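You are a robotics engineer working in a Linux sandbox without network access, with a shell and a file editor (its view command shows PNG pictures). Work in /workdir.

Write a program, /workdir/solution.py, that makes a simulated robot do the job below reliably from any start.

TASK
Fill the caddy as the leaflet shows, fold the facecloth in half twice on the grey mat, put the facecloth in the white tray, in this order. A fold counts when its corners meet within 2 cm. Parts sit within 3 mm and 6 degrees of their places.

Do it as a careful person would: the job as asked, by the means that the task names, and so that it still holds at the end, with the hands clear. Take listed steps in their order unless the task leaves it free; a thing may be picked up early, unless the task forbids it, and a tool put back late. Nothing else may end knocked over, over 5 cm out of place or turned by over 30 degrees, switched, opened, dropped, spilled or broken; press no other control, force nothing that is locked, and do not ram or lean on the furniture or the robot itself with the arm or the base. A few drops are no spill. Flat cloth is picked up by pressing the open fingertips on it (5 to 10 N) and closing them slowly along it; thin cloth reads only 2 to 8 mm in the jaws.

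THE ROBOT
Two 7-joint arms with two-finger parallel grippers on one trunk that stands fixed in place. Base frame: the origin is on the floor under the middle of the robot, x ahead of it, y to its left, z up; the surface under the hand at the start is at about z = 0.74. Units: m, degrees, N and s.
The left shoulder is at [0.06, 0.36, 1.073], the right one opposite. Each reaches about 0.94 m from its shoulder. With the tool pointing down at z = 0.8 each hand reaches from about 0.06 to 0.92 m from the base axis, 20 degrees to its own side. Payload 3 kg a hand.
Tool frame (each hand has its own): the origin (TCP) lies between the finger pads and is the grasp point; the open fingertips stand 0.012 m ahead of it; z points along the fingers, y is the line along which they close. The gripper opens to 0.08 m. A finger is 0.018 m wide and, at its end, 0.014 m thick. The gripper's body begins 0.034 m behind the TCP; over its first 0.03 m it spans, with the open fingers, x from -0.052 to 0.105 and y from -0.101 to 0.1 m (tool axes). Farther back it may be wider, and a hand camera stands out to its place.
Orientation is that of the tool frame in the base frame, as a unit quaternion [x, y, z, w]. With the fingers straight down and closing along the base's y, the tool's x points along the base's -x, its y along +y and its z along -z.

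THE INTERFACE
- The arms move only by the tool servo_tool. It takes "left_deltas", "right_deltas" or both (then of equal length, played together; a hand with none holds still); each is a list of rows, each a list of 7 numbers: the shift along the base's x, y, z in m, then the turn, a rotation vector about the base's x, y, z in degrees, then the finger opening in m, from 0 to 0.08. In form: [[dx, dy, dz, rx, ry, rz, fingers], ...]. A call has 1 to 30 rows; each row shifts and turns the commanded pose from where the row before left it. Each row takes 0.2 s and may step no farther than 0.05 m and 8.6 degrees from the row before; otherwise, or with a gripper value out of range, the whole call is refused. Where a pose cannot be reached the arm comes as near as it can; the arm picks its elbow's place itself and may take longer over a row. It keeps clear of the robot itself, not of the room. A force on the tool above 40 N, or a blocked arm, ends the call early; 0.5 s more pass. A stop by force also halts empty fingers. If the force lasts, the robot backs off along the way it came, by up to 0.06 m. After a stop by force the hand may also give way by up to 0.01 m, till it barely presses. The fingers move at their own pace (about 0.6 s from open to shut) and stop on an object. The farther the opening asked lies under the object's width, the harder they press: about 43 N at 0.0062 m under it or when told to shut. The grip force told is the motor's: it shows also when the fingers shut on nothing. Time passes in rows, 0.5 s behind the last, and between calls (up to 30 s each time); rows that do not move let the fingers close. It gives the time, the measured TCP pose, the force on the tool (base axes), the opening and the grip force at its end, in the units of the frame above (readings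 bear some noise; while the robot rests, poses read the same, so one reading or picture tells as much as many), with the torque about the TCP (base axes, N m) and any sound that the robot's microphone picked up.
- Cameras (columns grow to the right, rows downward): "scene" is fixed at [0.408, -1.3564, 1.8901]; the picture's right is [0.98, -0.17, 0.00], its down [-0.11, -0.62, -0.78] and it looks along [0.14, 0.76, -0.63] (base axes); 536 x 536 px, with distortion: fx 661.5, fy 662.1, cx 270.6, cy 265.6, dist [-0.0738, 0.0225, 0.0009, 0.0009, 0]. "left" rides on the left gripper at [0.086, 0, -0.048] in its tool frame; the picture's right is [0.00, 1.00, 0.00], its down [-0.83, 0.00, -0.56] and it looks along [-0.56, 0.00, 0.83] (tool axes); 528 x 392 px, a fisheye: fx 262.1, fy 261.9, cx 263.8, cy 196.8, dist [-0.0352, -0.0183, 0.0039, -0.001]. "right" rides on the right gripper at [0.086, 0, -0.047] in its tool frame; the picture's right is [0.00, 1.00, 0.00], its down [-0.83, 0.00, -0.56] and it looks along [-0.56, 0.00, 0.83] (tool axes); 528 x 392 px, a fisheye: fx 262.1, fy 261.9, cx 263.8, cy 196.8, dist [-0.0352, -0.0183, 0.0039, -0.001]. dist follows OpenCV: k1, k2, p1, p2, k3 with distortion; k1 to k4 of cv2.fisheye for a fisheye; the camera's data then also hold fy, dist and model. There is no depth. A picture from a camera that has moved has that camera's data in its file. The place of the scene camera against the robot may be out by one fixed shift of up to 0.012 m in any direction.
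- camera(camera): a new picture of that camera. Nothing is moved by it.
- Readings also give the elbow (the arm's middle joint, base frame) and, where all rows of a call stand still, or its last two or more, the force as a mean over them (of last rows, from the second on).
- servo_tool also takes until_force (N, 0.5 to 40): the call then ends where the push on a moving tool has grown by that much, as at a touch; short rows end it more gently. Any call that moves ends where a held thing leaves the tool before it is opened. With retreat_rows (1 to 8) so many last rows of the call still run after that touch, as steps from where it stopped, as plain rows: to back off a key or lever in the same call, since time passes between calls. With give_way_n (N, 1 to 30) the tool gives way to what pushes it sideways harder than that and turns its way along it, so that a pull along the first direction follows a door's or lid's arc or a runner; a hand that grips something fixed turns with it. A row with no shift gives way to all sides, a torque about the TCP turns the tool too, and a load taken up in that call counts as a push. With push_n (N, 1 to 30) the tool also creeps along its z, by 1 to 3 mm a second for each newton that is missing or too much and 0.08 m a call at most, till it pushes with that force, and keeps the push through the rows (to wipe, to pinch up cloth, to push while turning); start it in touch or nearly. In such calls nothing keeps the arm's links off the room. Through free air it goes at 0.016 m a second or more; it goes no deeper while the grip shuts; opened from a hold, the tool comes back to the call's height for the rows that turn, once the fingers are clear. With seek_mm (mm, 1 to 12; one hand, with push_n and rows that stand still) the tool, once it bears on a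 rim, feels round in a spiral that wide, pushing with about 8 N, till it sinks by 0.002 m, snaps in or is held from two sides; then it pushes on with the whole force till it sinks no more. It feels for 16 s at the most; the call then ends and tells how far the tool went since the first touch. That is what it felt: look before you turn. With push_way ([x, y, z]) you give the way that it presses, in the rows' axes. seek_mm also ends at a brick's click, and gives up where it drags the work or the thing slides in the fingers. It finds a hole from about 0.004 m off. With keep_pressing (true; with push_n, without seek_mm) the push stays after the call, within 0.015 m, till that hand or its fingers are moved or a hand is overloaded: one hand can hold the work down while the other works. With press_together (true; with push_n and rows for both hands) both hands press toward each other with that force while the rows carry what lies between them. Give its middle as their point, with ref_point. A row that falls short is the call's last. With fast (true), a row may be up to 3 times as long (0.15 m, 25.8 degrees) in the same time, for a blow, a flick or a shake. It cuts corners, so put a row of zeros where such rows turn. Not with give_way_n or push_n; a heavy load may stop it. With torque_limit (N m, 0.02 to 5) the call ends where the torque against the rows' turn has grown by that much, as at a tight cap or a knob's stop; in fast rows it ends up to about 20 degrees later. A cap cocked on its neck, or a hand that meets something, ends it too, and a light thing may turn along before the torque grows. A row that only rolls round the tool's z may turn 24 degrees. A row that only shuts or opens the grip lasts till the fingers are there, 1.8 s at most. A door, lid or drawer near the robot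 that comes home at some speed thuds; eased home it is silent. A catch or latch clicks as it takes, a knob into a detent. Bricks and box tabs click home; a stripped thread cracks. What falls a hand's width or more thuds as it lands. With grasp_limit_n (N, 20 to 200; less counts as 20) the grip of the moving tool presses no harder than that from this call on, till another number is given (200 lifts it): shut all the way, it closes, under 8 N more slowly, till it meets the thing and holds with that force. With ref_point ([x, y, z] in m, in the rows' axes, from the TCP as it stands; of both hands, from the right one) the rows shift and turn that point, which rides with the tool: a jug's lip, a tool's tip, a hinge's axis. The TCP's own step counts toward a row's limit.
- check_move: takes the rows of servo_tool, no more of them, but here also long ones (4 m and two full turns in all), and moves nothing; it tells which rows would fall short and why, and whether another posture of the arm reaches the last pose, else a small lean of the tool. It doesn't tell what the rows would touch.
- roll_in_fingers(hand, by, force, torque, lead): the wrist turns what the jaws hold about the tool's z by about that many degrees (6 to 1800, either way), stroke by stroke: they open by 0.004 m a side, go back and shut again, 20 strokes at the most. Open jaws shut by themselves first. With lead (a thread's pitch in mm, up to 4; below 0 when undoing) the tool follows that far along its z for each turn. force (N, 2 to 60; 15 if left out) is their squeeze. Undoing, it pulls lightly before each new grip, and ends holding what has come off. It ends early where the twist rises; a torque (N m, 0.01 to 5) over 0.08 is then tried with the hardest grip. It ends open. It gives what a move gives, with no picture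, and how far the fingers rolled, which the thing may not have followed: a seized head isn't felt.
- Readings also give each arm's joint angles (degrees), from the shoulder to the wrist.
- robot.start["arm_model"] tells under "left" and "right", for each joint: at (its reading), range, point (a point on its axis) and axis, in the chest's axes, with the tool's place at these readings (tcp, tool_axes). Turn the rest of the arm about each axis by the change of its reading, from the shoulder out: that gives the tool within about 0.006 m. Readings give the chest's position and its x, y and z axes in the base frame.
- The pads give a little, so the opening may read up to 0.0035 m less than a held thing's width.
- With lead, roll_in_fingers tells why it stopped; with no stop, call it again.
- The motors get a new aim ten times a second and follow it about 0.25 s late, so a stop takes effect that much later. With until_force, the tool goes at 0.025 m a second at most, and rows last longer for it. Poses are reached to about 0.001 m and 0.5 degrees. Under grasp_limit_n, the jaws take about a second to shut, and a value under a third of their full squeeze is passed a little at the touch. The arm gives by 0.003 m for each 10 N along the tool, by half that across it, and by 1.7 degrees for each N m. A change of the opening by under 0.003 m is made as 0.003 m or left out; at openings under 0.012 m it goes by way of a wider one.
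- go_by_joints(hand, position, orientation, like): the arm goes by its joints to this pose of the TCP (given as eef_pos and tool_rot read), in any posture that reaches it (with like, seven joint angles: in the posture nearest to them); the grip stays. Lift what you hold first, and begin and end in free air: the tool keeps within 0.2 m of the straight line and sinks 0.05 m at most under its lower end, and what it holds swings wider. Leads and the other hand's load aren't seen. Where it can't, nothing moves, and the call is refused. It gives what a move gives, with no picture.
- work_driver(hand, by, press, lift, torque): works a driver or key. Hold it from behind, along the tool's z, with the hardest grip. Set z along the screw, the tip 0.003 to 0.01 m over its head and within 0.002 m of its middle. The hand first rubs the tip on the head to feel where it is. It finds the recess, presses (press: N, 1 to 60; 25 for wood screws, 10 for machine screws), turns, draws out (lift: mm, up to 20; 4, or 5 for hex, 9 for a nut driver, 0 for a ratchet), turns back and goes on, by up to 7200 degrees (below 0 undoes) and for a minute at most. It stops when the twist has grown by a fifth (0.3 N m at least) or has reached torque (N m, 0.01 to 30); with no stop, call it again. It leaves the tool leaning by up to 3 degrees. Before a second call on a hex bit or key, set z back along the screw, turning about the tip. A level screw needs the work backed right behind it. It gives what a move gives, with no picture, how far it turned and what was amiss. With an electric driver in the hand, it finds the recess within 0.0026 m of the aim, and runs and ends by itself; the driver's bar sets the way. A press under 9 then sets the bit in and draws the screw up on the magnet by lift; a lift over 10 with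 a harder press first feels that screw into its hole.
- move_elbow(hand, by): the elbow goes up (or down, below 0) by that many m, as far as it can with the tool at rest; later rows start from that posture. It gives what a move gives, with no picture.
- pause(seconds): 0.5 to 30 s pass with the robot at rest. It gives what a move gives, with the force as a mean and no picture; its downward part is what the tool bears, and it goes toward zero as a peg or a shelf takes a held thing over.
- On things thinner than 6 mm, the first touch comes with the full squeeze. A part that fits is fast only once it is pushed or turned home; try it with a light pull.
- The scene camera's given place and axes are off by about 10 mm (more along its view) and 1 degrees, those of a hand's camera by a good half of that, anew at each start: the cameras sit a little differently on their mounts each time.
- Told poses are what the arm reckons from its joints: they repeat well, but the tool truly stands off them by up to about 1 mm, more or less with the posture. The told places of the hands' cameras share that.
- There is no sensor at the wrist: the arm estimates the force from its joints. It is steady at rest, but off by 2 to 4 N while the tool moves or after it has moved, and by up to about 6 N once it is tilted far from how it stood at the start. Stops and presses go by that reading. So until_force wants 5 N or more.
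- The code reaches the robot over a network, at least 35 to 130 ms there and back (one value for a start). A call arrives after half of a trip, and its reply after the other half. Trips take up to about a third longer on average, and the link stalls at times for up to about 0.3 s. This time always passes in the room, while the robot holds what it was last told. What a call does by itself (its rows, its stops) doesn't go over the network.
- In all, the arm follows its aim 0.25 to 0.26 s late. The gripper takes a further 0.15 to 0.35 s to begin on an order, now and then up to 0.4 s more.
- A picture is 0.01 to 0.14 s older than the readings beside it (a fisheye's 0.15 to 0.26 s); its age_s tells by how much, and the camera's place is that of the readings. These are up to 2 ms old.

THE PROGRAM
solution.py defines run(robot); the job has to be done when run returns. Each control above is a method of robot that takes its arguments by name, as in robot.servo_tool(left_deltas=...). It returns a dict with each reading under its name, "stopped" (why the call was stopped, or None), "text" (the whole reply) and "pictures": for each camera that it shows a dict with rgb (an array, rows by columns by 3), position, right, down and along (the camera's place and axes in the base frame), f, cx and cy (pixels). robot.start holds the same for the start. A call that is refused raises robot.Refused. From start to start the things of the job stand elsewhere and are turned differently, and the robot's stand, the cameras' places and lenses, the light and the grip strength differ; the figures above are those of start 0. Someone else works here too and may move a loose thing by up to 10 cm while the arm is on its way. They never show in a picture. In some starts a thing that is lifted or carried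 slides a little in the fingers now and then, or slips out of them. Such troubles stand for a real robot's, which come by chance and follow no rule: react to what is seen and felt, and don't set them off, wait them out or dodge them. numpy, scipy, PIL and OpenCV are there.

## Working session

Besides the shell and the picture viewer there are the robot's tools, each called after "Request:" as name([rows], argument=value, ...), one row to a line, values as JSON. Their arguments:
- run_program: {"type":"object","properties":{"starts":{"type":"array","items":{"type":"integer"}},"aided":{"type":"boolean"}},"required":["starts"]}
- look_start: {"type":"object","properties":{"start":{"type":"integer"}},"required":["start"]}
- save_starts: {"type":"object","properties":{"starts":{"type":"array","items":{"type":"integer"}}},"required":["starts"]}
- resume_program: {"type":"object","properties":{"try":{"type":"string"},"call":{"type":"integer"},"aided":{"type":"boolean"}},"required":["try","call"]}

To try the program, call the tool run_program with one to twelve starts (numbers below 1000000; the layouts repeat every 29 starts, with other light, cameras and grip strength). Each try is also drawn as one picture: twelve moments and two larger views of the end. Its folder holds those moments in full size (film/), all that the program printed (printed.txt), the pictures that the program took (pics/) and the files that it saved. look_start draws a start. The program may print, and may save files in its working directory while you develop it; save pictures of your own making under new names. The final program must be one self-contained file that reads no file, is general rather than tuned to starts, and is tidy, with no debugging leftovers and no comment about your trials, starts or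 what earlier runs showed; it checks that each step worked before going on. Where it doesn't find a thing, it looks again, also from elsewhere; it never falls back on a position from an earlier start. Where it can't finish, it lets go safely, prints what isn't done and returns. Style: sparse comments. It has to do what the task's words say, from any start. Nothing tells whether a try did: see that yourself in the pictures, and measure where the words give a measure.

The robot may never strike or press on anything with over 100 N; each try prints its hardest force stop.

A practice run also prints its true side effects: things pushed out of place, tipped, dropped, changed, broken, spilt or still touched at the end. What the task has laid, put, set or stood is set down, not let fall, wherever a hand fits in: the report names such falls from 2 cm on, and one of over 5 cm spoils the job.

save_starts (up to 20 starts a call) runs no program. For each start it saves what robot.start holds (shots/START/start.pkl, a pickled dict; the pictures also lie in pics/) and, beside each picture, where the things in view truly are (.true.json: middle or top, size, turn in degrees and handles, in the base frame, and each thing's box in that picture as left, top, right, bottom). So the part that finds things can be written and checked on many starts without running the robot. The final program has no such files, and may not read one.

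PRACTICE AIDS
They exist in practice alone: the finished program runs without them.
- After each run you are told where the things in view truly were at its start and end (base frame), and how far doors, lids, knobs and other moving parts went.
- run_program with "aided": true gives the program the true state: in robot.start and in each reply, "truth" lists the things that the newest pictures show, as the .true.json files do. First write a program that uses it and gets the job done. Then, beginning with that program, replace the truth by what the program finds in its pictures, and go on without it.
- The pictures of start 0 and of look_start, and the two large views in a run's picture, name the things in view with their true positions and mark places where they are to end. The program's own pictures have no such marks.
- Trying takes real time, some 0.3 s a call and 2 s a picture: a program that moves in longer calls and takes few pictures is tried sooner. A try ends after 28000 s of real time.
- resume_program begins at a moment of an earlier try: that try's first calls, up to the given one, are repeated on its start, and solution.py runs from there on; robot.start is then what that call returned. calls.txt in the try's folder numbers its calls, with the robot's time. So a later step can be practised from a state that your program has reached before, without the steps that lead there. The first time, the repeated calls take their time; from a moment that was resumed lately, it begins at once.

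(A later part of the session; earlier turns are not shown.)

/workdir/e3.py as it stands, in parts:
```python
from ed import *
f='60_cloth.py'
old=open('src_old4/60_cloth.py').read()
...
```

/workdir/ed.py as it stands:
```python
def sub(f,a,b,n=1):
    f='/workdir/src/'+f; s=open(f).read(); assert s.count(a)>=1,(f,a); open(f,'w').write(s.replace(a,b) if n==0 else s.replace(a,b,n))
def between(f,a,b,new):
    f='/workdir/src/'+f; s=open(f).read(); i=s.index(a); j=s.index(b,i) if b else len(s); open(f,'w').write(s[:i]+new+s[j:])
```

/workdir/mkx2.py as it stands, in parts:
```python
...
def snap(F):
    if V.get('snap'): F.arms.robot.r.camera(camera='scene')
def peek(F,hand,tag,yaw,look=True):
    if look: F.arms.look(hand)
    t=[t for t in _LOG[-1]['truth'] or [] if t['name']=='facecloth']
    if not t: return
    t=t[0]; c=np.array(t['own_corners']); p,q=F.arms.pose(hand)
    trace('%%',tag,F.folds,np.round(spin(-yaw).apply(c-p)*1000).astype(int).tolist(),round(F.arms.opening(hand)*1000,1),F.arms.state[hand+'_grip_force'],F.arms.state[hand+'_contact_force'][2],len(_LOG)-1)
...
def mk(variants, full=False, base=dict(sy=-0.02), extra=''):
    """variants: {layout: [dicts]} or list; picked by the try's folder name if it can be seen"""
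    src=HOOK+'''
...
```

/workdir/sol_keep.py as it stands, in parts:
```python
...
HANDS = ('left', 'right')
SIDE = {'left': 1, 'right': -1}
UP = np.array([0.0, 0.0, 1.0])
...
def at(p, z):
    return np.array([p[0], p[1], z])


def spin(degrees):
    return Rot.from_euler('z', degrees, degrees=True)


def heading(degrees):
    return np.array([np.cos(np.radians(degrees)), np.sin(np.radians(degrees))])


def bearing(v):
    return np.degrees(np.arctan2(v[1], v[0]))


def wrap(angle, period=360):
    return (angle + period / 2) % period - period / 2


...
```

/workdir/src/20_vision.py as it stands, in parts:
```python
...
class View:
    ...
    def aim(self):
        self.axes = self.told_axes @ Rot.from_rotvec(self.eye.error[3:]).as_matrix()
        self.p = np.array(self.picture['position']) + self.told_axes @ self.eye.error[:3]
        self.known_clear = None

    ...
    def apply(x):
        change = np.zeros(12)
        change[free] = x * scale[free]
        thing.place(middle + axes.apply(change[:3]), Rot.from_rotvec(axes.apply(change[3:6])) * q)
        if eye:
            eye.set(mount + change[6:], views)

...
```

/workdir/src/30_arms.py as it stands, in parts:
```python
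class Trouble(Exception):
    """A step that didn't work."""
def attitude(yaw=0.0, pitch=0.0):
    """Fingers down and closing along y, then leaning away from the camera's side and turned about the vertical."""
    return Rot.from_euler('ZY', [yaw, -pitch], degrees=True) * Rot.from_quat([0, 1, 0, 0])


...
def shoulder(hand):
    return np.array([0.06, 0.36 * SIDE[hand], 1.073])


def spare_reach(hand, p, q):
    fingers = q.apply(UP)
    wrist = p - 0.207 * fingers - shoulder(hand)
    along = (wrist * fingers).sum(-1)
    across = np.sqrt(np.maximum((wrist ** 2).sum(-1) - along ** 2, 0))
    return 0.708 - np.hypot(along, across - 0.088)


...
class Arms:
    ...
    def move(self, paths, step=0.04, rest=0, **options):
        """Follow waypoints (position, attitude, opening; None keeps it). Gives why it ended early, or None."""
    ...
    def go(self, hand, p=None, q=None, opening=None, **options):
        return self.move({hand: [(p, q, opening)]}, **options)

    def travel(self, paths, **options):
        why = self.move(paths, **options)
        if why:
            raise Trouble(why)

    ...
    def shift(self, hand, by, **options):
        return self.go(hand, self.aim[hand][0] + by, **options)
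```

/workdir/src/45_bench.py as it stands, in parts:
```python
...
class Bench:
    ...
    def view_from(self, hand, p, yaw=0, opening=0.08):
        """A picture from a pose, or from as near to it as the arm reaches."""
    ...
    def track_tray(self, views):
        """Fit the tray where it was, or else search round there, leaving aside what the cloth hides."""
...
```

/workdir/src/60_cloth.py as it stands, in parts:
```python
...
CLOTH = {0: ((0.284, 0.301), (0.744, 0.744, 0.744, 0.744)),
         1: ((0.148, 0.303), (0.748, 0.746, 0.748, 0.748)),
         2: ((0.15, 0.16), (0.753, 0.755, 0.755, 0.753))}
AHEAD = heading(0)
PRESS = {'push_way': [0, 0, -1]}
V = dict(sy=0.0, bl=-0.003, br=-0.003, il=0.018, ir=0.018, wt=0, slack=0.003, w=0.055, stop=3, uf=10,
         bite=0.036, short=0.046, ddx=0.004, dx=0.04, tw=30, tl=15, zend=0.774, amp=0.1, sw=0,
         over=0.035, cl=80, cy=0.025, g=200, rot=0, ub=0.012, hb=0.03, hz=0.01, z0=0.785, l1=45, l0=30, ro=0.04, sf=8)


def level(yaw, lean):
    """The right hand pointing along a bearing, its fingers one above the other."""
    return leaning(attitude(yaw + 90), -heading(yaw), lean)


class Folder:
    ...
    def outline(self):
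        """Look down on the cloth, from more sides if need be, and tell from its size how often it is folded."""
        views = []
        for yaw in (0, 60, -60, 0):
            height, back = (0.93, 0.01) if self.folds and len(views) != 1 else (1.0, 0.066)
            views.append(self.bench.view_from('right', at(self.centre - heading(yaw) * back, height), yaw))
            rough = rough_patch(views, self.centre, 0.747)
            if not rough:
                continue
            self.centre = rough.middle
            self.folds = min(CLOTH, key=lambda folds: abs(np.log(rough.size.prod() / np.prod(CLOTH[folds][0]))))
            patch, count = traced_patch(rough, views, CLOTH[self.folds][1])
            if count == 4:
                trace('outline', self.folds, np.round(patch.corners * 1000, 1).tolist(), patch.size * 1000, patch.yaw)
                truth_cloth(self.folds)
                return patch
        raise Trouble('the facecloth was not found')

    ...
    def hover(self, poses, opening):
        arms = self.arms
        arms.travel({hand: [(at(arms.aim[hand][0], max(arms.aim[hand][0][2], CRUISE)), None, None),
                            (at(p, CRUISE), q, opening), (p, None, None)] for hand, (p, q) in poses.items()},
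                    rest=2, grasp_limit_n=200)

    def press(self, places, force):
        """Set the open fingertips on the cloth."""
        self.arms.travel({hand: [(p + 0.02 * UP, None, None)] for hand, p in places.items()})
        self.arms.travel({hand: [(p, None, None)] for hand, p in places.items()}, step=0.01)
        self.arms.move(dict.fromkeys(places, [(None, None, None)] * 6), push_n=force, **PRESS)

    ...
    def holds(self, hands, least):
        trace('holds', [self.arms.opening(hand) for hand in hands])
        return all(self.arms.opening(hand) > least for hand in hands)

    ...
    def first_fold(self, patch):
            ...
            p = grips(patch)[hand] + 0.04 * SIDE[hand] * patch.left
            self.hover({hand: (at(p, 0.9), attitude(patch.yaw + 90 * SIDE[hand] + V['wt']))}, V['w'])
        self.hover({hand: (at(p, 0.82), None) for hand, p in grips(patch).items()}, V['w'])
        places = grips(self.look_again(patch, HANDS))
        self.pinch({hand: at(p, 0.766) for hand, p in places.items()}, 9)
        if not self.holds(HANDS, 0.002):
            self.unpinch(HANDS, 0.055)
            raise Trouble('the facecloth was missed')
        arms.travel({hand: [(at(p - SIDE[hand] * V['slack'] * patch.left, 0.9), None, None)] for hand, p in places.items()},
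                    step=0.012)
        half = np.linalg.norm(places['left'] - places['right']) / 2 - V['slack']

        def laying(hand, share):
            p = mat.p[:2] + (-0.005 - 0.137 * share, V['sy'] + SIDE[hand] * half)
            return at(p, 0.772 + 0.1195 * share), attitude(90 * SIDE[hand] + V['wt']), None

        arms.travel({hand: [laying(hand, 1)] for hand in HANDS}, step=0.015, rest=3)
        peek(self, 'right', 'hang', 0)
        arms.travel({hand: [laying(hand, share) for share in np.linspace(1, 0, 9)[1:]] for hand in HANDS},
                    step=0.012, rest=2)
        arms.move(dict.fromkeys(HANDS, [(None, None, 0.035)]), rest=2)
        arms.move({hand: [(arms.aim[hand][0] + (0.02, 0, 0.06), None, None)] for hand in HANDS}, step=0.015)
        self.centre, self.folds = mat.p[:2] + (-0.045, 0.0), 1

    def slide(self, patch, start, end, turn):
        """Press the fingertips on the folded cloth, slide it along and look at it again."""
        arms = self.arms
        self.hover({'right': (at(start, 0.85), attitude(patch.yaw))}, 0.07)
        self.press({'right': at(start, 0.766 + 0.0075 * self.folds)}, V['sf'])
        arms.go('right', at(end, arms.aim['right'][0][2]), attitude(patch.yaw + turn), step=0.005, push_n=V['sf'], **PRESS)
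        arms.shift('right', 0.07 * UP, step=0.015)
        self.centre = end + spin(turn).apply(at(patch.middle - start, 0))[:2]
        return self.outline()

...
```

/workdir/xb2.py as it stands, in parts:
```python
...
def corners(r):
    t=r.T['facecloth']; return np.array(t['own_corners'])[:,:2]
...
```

```bash
cd /workdir && cat src/50_caddy.py && cat sd.py tt.sh t44.py && cat ed.py
```

```text
ORDER = ('bottle', 'jar', 'tub', 'block', 'lid', 'brush', 'dropper', 'bowl')
# Where round the aim a part is tried, should it meet the rim of its pocket.
PROBES = [np.zeros(2), *0.001 * heading([60, 180, 300]).T, *0.0015 * heading([0, 90, 180, 270]).T]


class Grasp:
    """A thing in the fingers of a hand."""

    def __init__(self, bench, hand, thing, grip, planned):
        self.bench, self.arms, self.hand, self.thing, self.width = bench, bench.arms, hand, thing, grip[1]
        self.arms.go(hand, opening=0, rest=4, grasp_limit_n=20 if thing.name == 'block' else 40)
        self.arms.go(hand, rest=3)
        self.opening = self.arms.opening(hand)
        p, q = self.arms.pose(hand)
        closing = q.apply([0, 1, 0])
        thing.p = thing.p + closing * ((p - planned) @ closing)
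        self.note()

    def note(self):
        p, q = self.arms.pose(self.hand)
        self.offset, self.turn = q.inv().apply(self.thing.p - p), q.inv() * self.thing.q

    def holds(self):
        opening = self.arms.opening(self.hand)
        return max(self.width - 0.012, self.opening - 0.004, 0.006) < opening < self.width + 0.005

    def move(self, waypoints, **options):
        """Move the hand; raises if the thing is lost. Gives why the move ended early, or None."""
        why = self.arms.move({self.hand: waypoints}, **options)
        p, q = self.arms.pose(self.hand)
        self.thing.p, self.thing.q = p + q.apply(self.offset), q * self.turn
        if not self.holds():
            raise Trouble(f'the {self.thing.name} slipped out')
        return why

    def measure(self, view):
        """See how far to one side of the pads the thing sits."""
        guess, axes = self.thing.copy(), spin(yaw_of(self.hand, view.tool[1]))
        fit(guess, [view], (0.001, 0, 0, 0, 0, 0), (3, 2), self.bench.others(guess.name), axes=axes)
        trace('measure', guess.name, guess.support, (guess.p - self.thing.p) * 1000)
        if guess.support > 0.6:
            self.thing.take_pose(guess)
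            self.note()

    def clear_height(self, p, q):
        """The lowest height at which the hand and its load pass over everything on the way to a pose."""
        (p0, q0), others = self.arms.aim[self.hand], self.bench.others(self.thing.name)
        load = np.vstack([hand_points(self.width), self.turn.apply(self.thing.corners[::3]) + self.offset])
        count, way = turning(self.hand, q0, q, 16)
        swept = np.vstack([turn.apply(load) + at(p0 + (p - p0) * k / count, 0) for k, turn in enumerate(way)])
        height = max(p0[2] + 0.015, p[2], TABLE + 0.025 - swept[:, 2].min())
        while gap(swept + height * UP, others).min() < 0.02 and height < 0.96:
            height += 0.01
        return height

    def carry(self, foot, q):
        """Bring the thing's foot to a point, with the hand at an attitude."""
        p, now = foot - q.apply(self.offset), self.arms.aim[self.hand][0]
        height = self.clear_height(p, q)
        trace('carry', self.thing.name, (height - p[2] + foot[2]) * 1000)
        why = self.move([(at(now, height), None, None), (at(p, height), q, None)], step=0.025)
        why = why or self.move([(p, None, None)], step=0.015, rest=2)
        if why:
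            raise Trouble(why)

    def line_up(self, foot, yaw):
        thing, (aim, q), p = self.thing, self.arms.aim[self.hand], self.arms.pose(self.hand)[0]
        turn = spin(wrap(yaw - thing.yaw, thing.period) if thing.period else 0)
        self.move([(foot + turn.apply(p - thing.p) + 0.7 * (aim - p), turn * q, None)], step=0.005, rest=1)

    def lower(self, by):
        """Go down till the thing bears on something; gives whether it does."""
        down = self.arms.aim[self.hand][0] - by * UP
        return bool(self.move([(down, None, None)], step=0.002, rest=1, until_force=7))

    def let_go(self):
        self.arms.go(self.hand, opening=self.width + 0.009, rest=4)
        self.arms.shift(self.hand, 0.055 * UP, step=0.012, rest=1)

    def set_down(self, goal, q):
        self.carry(goal.p + 0.02 * UP, q)
        self.lower(0.035)
        self.let_go()
        self.thing.p, self.thing.q = at(self.thing.p, goal.p[2]), spin(self.thing.yaw)


class Filler:
    """Puts the parts into the caddy."""

    def __init__(self, bench):
        self.bench, self.arms, self.grasp = bench, bench.arms, None

    def approach(self, hand, pose, grip, height):
        now = self.arms.aim[hand][0]
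        self.arms.travel({hand: [(at(now, max(now[2], CRUISE)), None, None),
                                 (at(pose.p, CRUISE), pose.q, grip[1] + 0.024)]})
        self.arms.travel({hand: [(at(pose.p, height), None, None)]}, step=0.02, rest=2)

    def close(self, hand, thing, grip, p):
        self.grasp = Grasp(self.bench, hand, thing, grip, p)
        if not self.grasp.holds():
            raise Trouble(f'the {thing.name} was missed')

    def take(self, hand, thing, goal):
        """Grip a standing thing; gives the hand's attitude for standing it at the goal."""
        arms, bench = self.arms, self.bench
        grip, pose, put, _ = plan_transfer(hand, thing, [goal], bench.others(thing.name), bench.back_edge())
        trace('plan', thing.name, grip, pose.room, put.room)
        planned, hover = thing.copy(), thing.p[2] + thing.height + 0.028
        self.approach(hand, pose, grip, hover)
        view = arms.look(hand)
        if not bench.is_there(thing, view) or np.linalg.norm(thing.p - planned.p) > 0.012:
            raise Trouble(f'the {thing.name} has moved')
        if bench.neighbours_moved(view, thing):
            return self.take(hand, thing, goal)
        turn = spin(wrap(thing.yaw - planned.yaw, thing.period) if thing.period else 0)
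        p = thing.p + turn.apply(pose.p - planned.p)
        arms.travel({hand: [(at(p, hover), turn * pose.q, None)]})
        arms.travel({hand: [(p, None, None)]}, step=0.005, rest=1, until_force=9)
        self.close(hand, thing, grip, p)
        return put.q

    def free_spots(self, hand, thing, tilt=0):
        """The thing as it would rest, at a tilt, at the roomiest places on the table."""
        bench = self.bench
        places = grid((bench.mat.p[0] - 0.13, -0.55), (0.8, 0.62), 0.04)
        places[:, 2] += PLY * bench.over_cloth(places)
        room = gap(places + 0.01 * UP, bench.others(thing.name)).clip(None, 0.14)
        on_hem = ~bench.over_cloth(places) & (abs(places - bench.mat.p)[:, :2] < 0.22).all(1)
        merit = room - 0.1 * np.linalg.norm(places - thing.p, axis=1) - on_hem - (places[:, 1] * SIDE[hand] < -0.05)
        merit -= 0.06 * bench.over_cloth(places)
        lean = Rot.from_euler('x', tilt, degrees=True)
        rise = -lean.apply(thing.corners)[:, 2].min() if tilt else 0
        return [Thing(thing.name, p + rise * UP, spin(yaw) * lean) for p in places[np.argsort(-merit)[:9:3]]
                for yaw in (range(0, 360, 60) if tilt else (0, 45) if thing.period else (0,))]

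    def stand_up(self, hand, thing):
        """Pick up a thing that leans, lies or rests on another; stand it on the table or, failing that, lay it there."""
        bench = self.bench
        for tilt in (0, 55 if thing.name == 'lid' else 90):
            grip, pose, put, goal = plan_transfer(hand, thing, self.free_spots(hand, thing, tilt),
                                                  bench.others(thing.name), bench.back_edge())
            trace('stand_up', thing.name, thing.middle * 1000, thing.tilt, tilt, grip, pose.room, put.room, pose.merit, put.merit, goal.p * 1000, pose.q.apply(UP), put.q.apply(UP))
            if min(pose.room, put.room) > -0.003 and min(pose.merit, put.merit) > -0.2:
                break
        else:
            raise Trouble(f'there is no room to take the {thing.name}')
        self.approach(hand, pose, grip, pose.p[2] + 0.04)
        self.arms.go(hand, pose.p, step=0.004, rest=1, until_force=7)
        self.close(hand, thing, grip, pose.p)
        self.grasp.set_down(goal, put.q)
        bench.found.discard(thing.name)

    def seat(self, thing, q):
        """Bring the held thing into its place in the caddy and let go."""
        bench, grasp = self.bench, self.grasp
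        aimed = seat_of(thing.name, bench.caddy)
        depth = aimed.sunk
        grasp.carry(aimed.p + (depth + 0.018) * UP, q)
        view = self.arms.look('left')
        grasp.measure(view)
        if not bench.track_caddy([view]) or np.linalg.norm(seat_of(thing.name, bench.caddy).p - aimed.p) > 0.008:
            raise Trouble('the caddy has moved')
        goal = seat_of(thing.name, bench.caddy)
        for attempt, offset in enumerate(PROBES):
            grasp.line_up(goal.p + (*offset, depth + (0.004 if attempt else 0.012)), goal.yaw)
            grasp.lower(thing.p[2] - goal.p[2] + 0.003)
            trace('down', thing.name, attempt, (thing.p - goal.p) * 1000, wrap(thing.yaw - goal.yaw, 90))
            if 0.002 < thing.p[2] - goal.p[2] < depth + 0.002 and grasp.width > 0.02 and attempt % 4 == 0:
                grasp.move([(None, None, None)], rest=1, push_n=8, seek_mm=4, push_way=[0, 0, -1])
                trace('seek', thing.name, (thing.p - goal.p) * 1000)
            rise = thing.p[2] - goal.p[2]
            if rise < 0.002:
                if thing.name == 'jar':
                    self.draw_near()
                grasp.let_go()
                return
            if rise > depth + 0.003 or (attempt and rise < depth - 0.003):
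                break
            grasp.move([(self.arms.aim['left'][0] + (depth + 0.004 - rise) * UP, None, None)], step=0.004)
        raise Trouble(f'the {thing.name} does not go into its place')

    def draw_near(self):
        """Slide the caddy closer by the seated jar, if the brush's pocket is out of an upright hand's reach."""
        bench = self.bench
        short = -spare_reach('left', seat_of('brush', bench.caddy).p + 0.026 * UP, attitude())
        if short > 0.005:
            room = gap(np.vstack([thing.points() for thing in bench.others('caddy', 'jar', *bench.seated)]),
                       [bench.caddy]).min()
            by = np.array([-min(short + 0.012, room - 0.004, 0.04), 0, 0]).clip(None, 0)
            trace('pull', short, room, by * 1000)
            self.grasp.move([(self.arms.aim['left'][0] + by, None, None)], step=0.004, rest=1)
            bench.caddy.p = bench.caddy.p + by

    def recover(self, hand, thing):
        """After trouble: stand a held thing on the table, get clear, and take nothing about it for granted."""
        grasp, bench = self.grasp, self.bench
        if grasp and grasp.holds():
            try:
                grasp.move([(self.arms.aim[hand][0] + 0.03 * UP, None, None)], step=0.01, rest=1)
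                if hand == 'left':
                    bench.track_caddy([self.arms.look(hand)])
                upright = Rot.from_rotvec(np.cross(thing.q.apply(UP), UP)) * self.arms.aim[hand][1]
                grasp.set_down(self.free_spots(hand, thing)[0], upright)
            except Trouble:
                self.arms.go(hand, at(self.arms.aim[hand][0], TABLE + 0.02), step=0.004, until_force=7)
        if self.arms.asked[hand] == 0:
            self.arms.go(hand, opening=grasp.width + 0.009, rest=4)
        bench.found.discard(thing.name)

    def work(self, hand, thing, done, step):
        """Repeat a step on a thing until it is done, finding the thing and standing it up as needed."""
        for _ in range(24):
            known = thing.name in self.bench.found
            if known and done(thing):
                return
            self.grasp = None
            if self.arms.is_twisted(hand):
                self.bench.park(hand)
            try:
                if not known:
                    self.bench.find(hand, thing)
                elif thing.tilt > 1 or thing.p[2] > TABLE + PLY + 0.001:
                    self.stand_up(hand, thing)
                else:
                    step(thing)
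            except Trouble as trouble:
                trace('TROUBLE', trouble)
                self.recover(hand, thing)
        raise Trouble(f'the {thing.name} could not be put in its place')

    def put_in(self, thing):
        bench = self.bench
        self.seat(thing, self.take('left', thing, seat_of(thing.name, bench.caddy)))
        views = [self.arms.look('left')]
        thing.take_pose(seat_of(thing.name, bench.caddy))
        if not (bench.track_caddy(views) and bench.is_seated(thing, views)):
            raise Trouble(f'the {thing.name} is not seen in its place')

    def pass_on(self, thing):
        """Set a thing down on the cloth, where both hands reach."""
        x, y, _ = self.bench.mat.p
        goal = Thing(thing.name, (x - 0.05, np.clip(0, y - 0.06, y + 0.07), TABLE + PLY))
        q = self.take('right', thing, goal)
        self.grasp.set_down(goal, q)

    def fill(self):
        bench = self.bench
        for name in ORDER:
            thing = bench.things[name]
            if name == 'lid':
                bench.park('left')
                self.work('right', thing, lambda lid: spare_reach('left', lid.p + 0.03 * UP, attitude()) > 0,
                          self.pass_on)
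                bench.park('right')
            self.work('left', thing, lambda part: part.sunk > 0, self.put_in)
            bench.seated.append(name)
import glob,sys,re,numpy as np
# corners in the frame of the stack: x from the open side to the first fold, y from the spine to the open end; relative to the bottom corner c3
for r in sys.argv[1:]:
  for d in sorted(glob.glob(f'runs/{int(r):03d}_*'),key=lambda d:int(d.split('start')[1])):
    o=d.split('start')[1]
    for l in open(d+'/out.txt'):
        w=l.split()
        if len(w)<2: continue
        if w[1]=='VAR': o+=' '+w[2].replace(':0.',':.').replace('-0.','-.').strip('{}')
        if w[1]=='outline': P=np.array(eval(l[l.index('[['):l.index(']]')+2])); tray=l[l.index('IN')+3:].split(']')[0].strip('[ ').split() if ' IN ' in l else None
        if w[1]=='%%' and w[2] in ('over','clamp') :
            c=np.array(eval(l[l.index('[['):l.index(']]')+2]))
            if w[2]=="over": pass
            else: o+=' op%s'%w[-4]
        if w[1]=='##' and w[2]!='0':
            c=np.array(eval(l[l.index('[['):l.index(']]')+2]))
            if w[2]=='1': o+=' L%d,%d R%d,%d'%(*(c[0]-c[3]),*(c[1]-c[2]))
            else:
                k=np.argmin(np.linalg.norm(P-c.mean(0),axis=1)); e=P[k-1]-P[k]+P[k-2]-P[k-3]; a=np.arctan2(e[1],e[0])
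                R=np.array([[np.cos(a),-np.sin(a)],[np.sin(a),np.cos(a)]]); m=np.round((c-c[3])@R).astype(int)
                o+=('\n    TRAY(%s)'%','.join(str(round(float(x))) for x in tray) if tray else '')+' =(%d,%d)(%d,%d)(%d,%d)M%.0f t%s'%(*m[0],*m[1],*m[2],max(np.linalg.norm(a-b) for a in c for b in c),w[-2][3:].ljust(2,'0'))
        if (w[1]=='TROUBLE' ) or 'Error' in l or 'Trouble:' in l or 'Refused' in l or w[1]=='short': o+=' !!'+l.strip()[-60:]
    print(o[:560])
python3 sd.py $1; sed -i "s/4 if f=='1' else 6/4 if f=='1' else 8/" t44.py; python3 t44.py $1 2; cp v/m.png v/a.png; python3 t44.py $1 t && python3 -c "
import cv2,numpy as np
a,b=cv2.imread('v/a.png'),cv2.imread('v/m.png'); w=max(a.shape[1],b.shape[1])
m=np.vstack([np.pad(x,((0,0),(0,w-x.shape[1]),(0,0))) for x in (a,b)]); cv2.imwrite('v/m.png',cv2.resize(m,None,fx=min(1,1400/w),fy=min(1,1400/w),interpolation=cv2.INTER_AREA))"; date -u
from dev import *
import glob
# rectified top views of 'outline' pictures: t44.py run folds [nth]
ims=[];lab=[]
for r in sys.argv[1].split(','):
  for d in sorted(glob.glob(f'runs/{int(r):03d}_*'),key=lambda d:int(d.split('start')[1])):
    L=load(d); f=sys.argv[2]
    def ok(x):
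        t=[t for t in x['truth'] or [] if t['name']=='facecloth']
        if f=='t': return x['tag']=='is_in_tray'
        return x['tag']=='outline' and t and {'0':t[0]['lies_open']>0.7,'1':0.4<t[0]['lies_open']<0.7,'2':t[0]['lies_open']<0.4}[f]
    ids=[k for k,x in enumerate(L) if ok(x)]
    n=int(sys.argv[3]) if len(sys.argv)>3 else 0
    if len(ids)<=n: continue
    i=ids[n]; v=lview(L,i); t=[t for t in L[i]['truth'] if t['name']=='facecloth'][0]; C=np.array(t['own_corners']); c=np.array(t['centre'] if 'centre' in t else t['middle'])
    hx,hy,st={'0':(0.17,0.18,0.0016),'1':(0.1,0.18,0.0012),'2':(0.11,0.11,0.001),'t':(0.12,0.12,0.0011)}[f]
    X,Y=np.meshgrid(np.arange(hx,-hx,-st)+c[0],np.arange(hy,-hy,-st)+c[1],indexing='ij')
    im=sample(v.rgb,v.project(np.stack([X,Y,0*X+0.752],-1))); im=(im*200/np.percentile(im,90)).clip(0,255).astype(np.uint8)[...,::-1].copy()
    ims.append(im); lab.append(d.split('start')[1])
mont(ims,min(len(ims),4 if f=='1' else 8),'v/m.png',1.0,lab)
def sub(f,a,b,n=1):
    f='/workdir/src/'+f; s=open(f).read(); assert s.count(a)>=1,(f,a); open(f,'w').write(s.replace(a,b) if n==0 else s.replace(a,b,n))
def between(f,a,b,new):
    f='/workdir/src/'+f; s=open(f).read(); i=s.index(a); j=s.index(b,i) if b else len(s); open(f,'w').write(s[:i]+new+s[j:])
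```

View /workdir/start0/pics/000_scene.png

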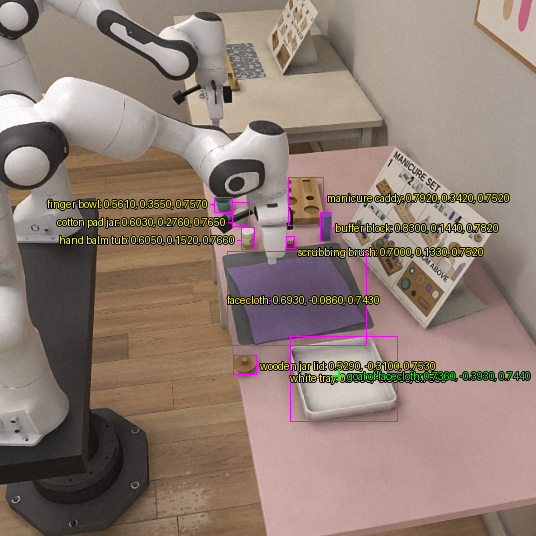

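```bash
cd /workdir && cp -r src src_old6 && cat > e5.py <<'EOF'
from ed import *
f='60_cloth.py'
between(f,'V = dict(','\n\ndef level','''V = dict(sy=0.0, bl=-0.003, br=-0.003, il=0.018, ir=0.018, wt=0, slack=0.003, w=0.055, stop=3, uf=10,
         short=0.025, ddx=0.0, dx=0.025, tl=0, zend=0.774, amp=0.1, ov2=0.035, la=2.3, side=0, pl=80, lo=0.026,
         over=0.035, cl=80, cy=0.025, g=200, ub=0.012, hb=0.03, hz=0.01, z0=0.785, l1=45, l0=30, ro=0.04, sf=8)
''')
sub(f,"[(at(p - SIDE[hand] * V['slack'] * patch.left, 0.9), None, None)]","[(at(p - SIDE[hand] * V['slack'] * patch.left, 0.92), None, None)]")
sub(f,"[laying(hand, 1)] for","[laying(hand, 1.2)] for")
sub(f,"for share in np.linspace(1, 0, 9)[1:]] for hand in HANDS}","for share in np.linspace(1.2, 0, 10)[1:]] for hand in HANDS}")
between(f,'    def slide(','    def let_go','''    def slide(self, patch, end, turn):
        """Press the fingertips on the folded cloth, turn it, slide it along and look at it again."""
        arms, yaw = self.arms, patch.yaw - (90 if turn > 135 else 0)
        self.hover({'right': (at(patch.middle, 0.85), attitude(yaw))}, 0.07)
        self.press({'right': at(patch.middle, 0.766 + 0.0075 * self.folds)}, V['sf'])
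        arms.move({'right': [(None, attitude(yaw + turn), None), (at(end, arms.aim['right'][0][2]), None, None)]},
                  step=0.005, push_n=V['sf'], **PRESS)
        arms.shift('right', 0.07 * UP, step=0.015)
        self.centre = np.array(end)
        return self.outline()

    def clamp(self, p, lean):
        """Take what overhangs the table's edge by its faces, bent up to the lean at which it is to be let go."""
        arms, before = self.arms, p - (0.045, 0, 0)
        arms.travel({'right': [(at(p, 0.95), level(0, 0), 0.08), (at(before, 0.9), level(0, V['cl']), None), (before, None, None)]})
        arms.travel({'right': [(p, None, None)]}, step=0.015)
        arms.move({'right': [(None, None, opening) for opening in np.linspace(0.07, V['lo'], 6)]}, rest=1)
        if lean < V['cl']:
            bends = np.radians(90 - np.linspace(V['cl'], lean, 8)[1:])
            arms.travel({'right': [(p + (0.04 * (a - np.sin(a)) + 0.016 * (1 - np.cos(a)), 0, 0.04 * (1 - np.cos(a)) + 0.012 * np.sin(a)),
                                    level(0, 90 - np.degrees(a)), None) for a in bends]}, rest=1)
        arms.move({'right': [(None, None, 0)]}, rest=4, grasp_limit_n=V['g'])
        peek(self, 'right', 'clamp', 0)

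    def second_fold(self, patch):
        """Turn the strip so that one end overhangs the table's edge, and bring that end over onto the other."""
        arms, mat = self.arms, self.bench.mat
        brink = mat.p[0] - 0.185
        middle = np.array([brink - V['ov2'] + 0.152, mat.p[1]])
        while middle[1] > mat.p[1] - 0.09 and spare_reach('right', at(middle + (0.127, V['dx']), 0.774), attitude()) < 0.01:
            middle[1] -= 0.005
        patch = self.slide(patch, middle, -90 - patch.yaw)
        near, far = patch.corners[:2].mean(0), patch.corners[2:].mean(0)
        start = np.array([brink - 0.016, near[1] + V['dx']])
        bite = start[0] - near[0]
        end = far - (bite + V['short'] - 0.019) * patch.ahead + (V['dx'] + V['ddx']) * patch.left
        self.clamp(at(start, 0.747), 80)
        if not self.holds(['right'], 0.003):
            raise Trouble('the end of the facecloth was missed')

        def turning_over(angle):
            z = 0.75 + (V['zend'] - 0.75) * angle / np.pi + V['amp'] * np.sin(angle)
            share = min(angle / V['la'], 1)
            return at(start + (end - start) * (1 - np.cos(angle)) / 2, z), level(2 * patch.yaw * share, 80 - (80 + V['tl']) * share), None

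        arms.travel({'right': [turning_over(angle) for angle in np.radians([*range(15, 151, 15), 162, 172, 180])]}, step=0.02, rest=2)
        peek(self, 'right', 'over', patch.yaw)
        arms.go('right', opening=0.035, rest=3)
        arms.shift('right', at(0.03 * patch.ahead, 0.04), step=0.012)
        self.centre, self.folds = patch.middle + 0.075 * patch.ahead, 2

    def into_tray(self, patch):
        """Slide the cloth part way over the table's edge, take all layers by their faces and lay it in the tray."""
        arms, bench, tray = self.arms, self.bench, self.bench.tray
        bench.track_tray([bench.view_from('right', at(tray.p + (-0.06, 0.03, 0), 0.95))])
        brink, turn = bench.mat.p[0] - 0.185, V['side'] - patch.yaw
        depth = patch.size[V['side'] // 90 % 2]
        patch = self.slide(patch, [brink - V['over'] + depth / 2, patch.middle[1]], turn)
        grip = np.array([brink - 0.016, patch.corners[:2, 1].mean() + V['cy'] * (-1 if V['side'] == 180 else 1), 0.75])
        self.clamp(grip, V['pl'])
        if not self.holds(['right'], 0.006):
            raise Trouble('not all layers of the facecloth were caught')
        best = bearing(tray.p - shoulder('right'))
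        yaw = best + wrap(tray.yaw - patch.yaw - best, 90)
        along, length = heading(yaw), patch.corners[:, 0].max() - grip[0]
        flat = tray.p + spin(yaw).apply(at(grip[:2] - patch.middle, 0))

        def laying(share):
            z = V['z0'] + (0.754 + length + V['hz'] - V['z0']) * share
            lean = max(lean for lean in range(V['l0'], V['l1'] + 1) if lean == V['l0'] or z + 0.034 * heading(lean)[0] - 0.102 * heading(lean)[1] > 0.772)
            p, q = at(flat[:2] + along * (V['ub'] + (length - V['hb'] - V['ub']) * share), z), level(yaw, lean)
            return p - at(heading(best), 0) * max(0, 0.005 - spare_reach('right', p, q)), q, None

        top, q, _ = laying(1)
        high = top[2] + 0.055
        arms.travel({'right': [(grip + (0.03, 0, 0.06), None, None), (at(grip + (0.08, 0, 0), high), level(0, 0), None)]}, step=0.012, rest=2)
        snap(self)
        arms.travel({'right': [(at(tray.p[:2] - 0.06 * heading(best), high), level(yaw, 10), None), (at(top, high), q, None)]}, step=0.02, rest=3)
        snap(self)
        self.centre = tray.p[:2]
        arms.travel({'right': [laying(share) for share in np.linspace(1, 0, 9)]}, step=0.01, rest=1)
        peek(self, 'right', 'laid', yaw)
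        snap(self)
        arms.move({'right': [(None, None, opening) for opening in np.linspace(0.02, V['ro'], 4)]}, rest=2)
        arms.shift('right', -0.06 * arms.aim['right'][1].apply(UP), step=0.01)
        arms.go('right', at(arms.aim['right'][0], 0.93), level(yaw, 0))

''')
sub(f,"1: ((0.148, 0.303), (0.748, 0.746, 0.748, 0.748))","1: ((0.148, 0.303), (0.748, 0.748, 0.748, 0.748))")
sub(f,"2: ((0.15, 0.16), (0.753, 0.755, 0.755, 0.753))","2: ((0.15, 0.16), (0.754, 0.754, 0.754, 0.754))")
sub(f,"height, back = (0.93, 0.01) if self.folds and len(views) != 1","height, back = (0.93, 0.01) if self.folds == 2 and len(views) != 1")
EOF
python3 e5.py && python3 -c "
from mkx2 import *
mk({264:dict(side=0,cy=0.0),266:dict(side=0,cy=0.0,pl=45),268:dict(side=90),270:dict(side=90,pl=40),277:dict(side=180,pl=30),280:dict(side=180,pl=30,dx=0.035),285:dict(side=0,cy=0.02,dx=0.035),286:dict(side=90,pl=20,dx=0.015)},base=dict(snap=0,quit=1,n=5))"; sed -n 1,60p src/20_vision.py | head -5; python3 sd.py 63 | head
```

```text
# How far a fit may move a thing: shifts (m) along and turns (degrees) about three axes.
ON_TABLE = (0.02, 0.02, 0, 0, 0, 15)
FREE = (0.01, 0.01, 0.01, 15, 15, 15)
2 1 L-2,4 R-11,3 =(3,-10)(6,-40)(-5,-36)M40 t77 =(1,-10)(18,-46)(-1,-43)M49 t79
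13 1 L-4,3 R-14,4 =(5,-9)(8,-39)(-6,-35)M40 t78 =(3,-12)(11,-43)(-1,-40)M44 t81
17 1 L-6,5 R-10,3 =(2,-10)(2,-43)(-9,-40)M43 t77 !!426.5 TROUBLE the arm fell short !!<run_path>.Trouble: the facecloth was not found
24 1 L-3,4 R-14,3 =(0,-12)(8,-33)(-6,-29)M34 t78 =(0,-12)(19,-67)(-1,-41)M70 t84 !!<run_path>.Trouble: the facecloth does not lie neatly
33 1 L-3,4 R-13,4 =(1,-13)(8,-34)(-6,-31)M35 t78 !!409.5 TROUBLE the arm fell short !!<run_path>.Trouble: the facecloth was not found
49 1 !!233.5 TROUBLE the lid does not go into its place !!298.5 TROUBLE the brush slipped out !!406.1 TROUBLE the brush does not go into its place L-2,4 R-12,4 =(-1,-9)(6,-33)(-5,-29)M34 t75 !!632.6 TROUBLE the arm fell short !!<run_path>.Trouble: the facecloth was not found
```

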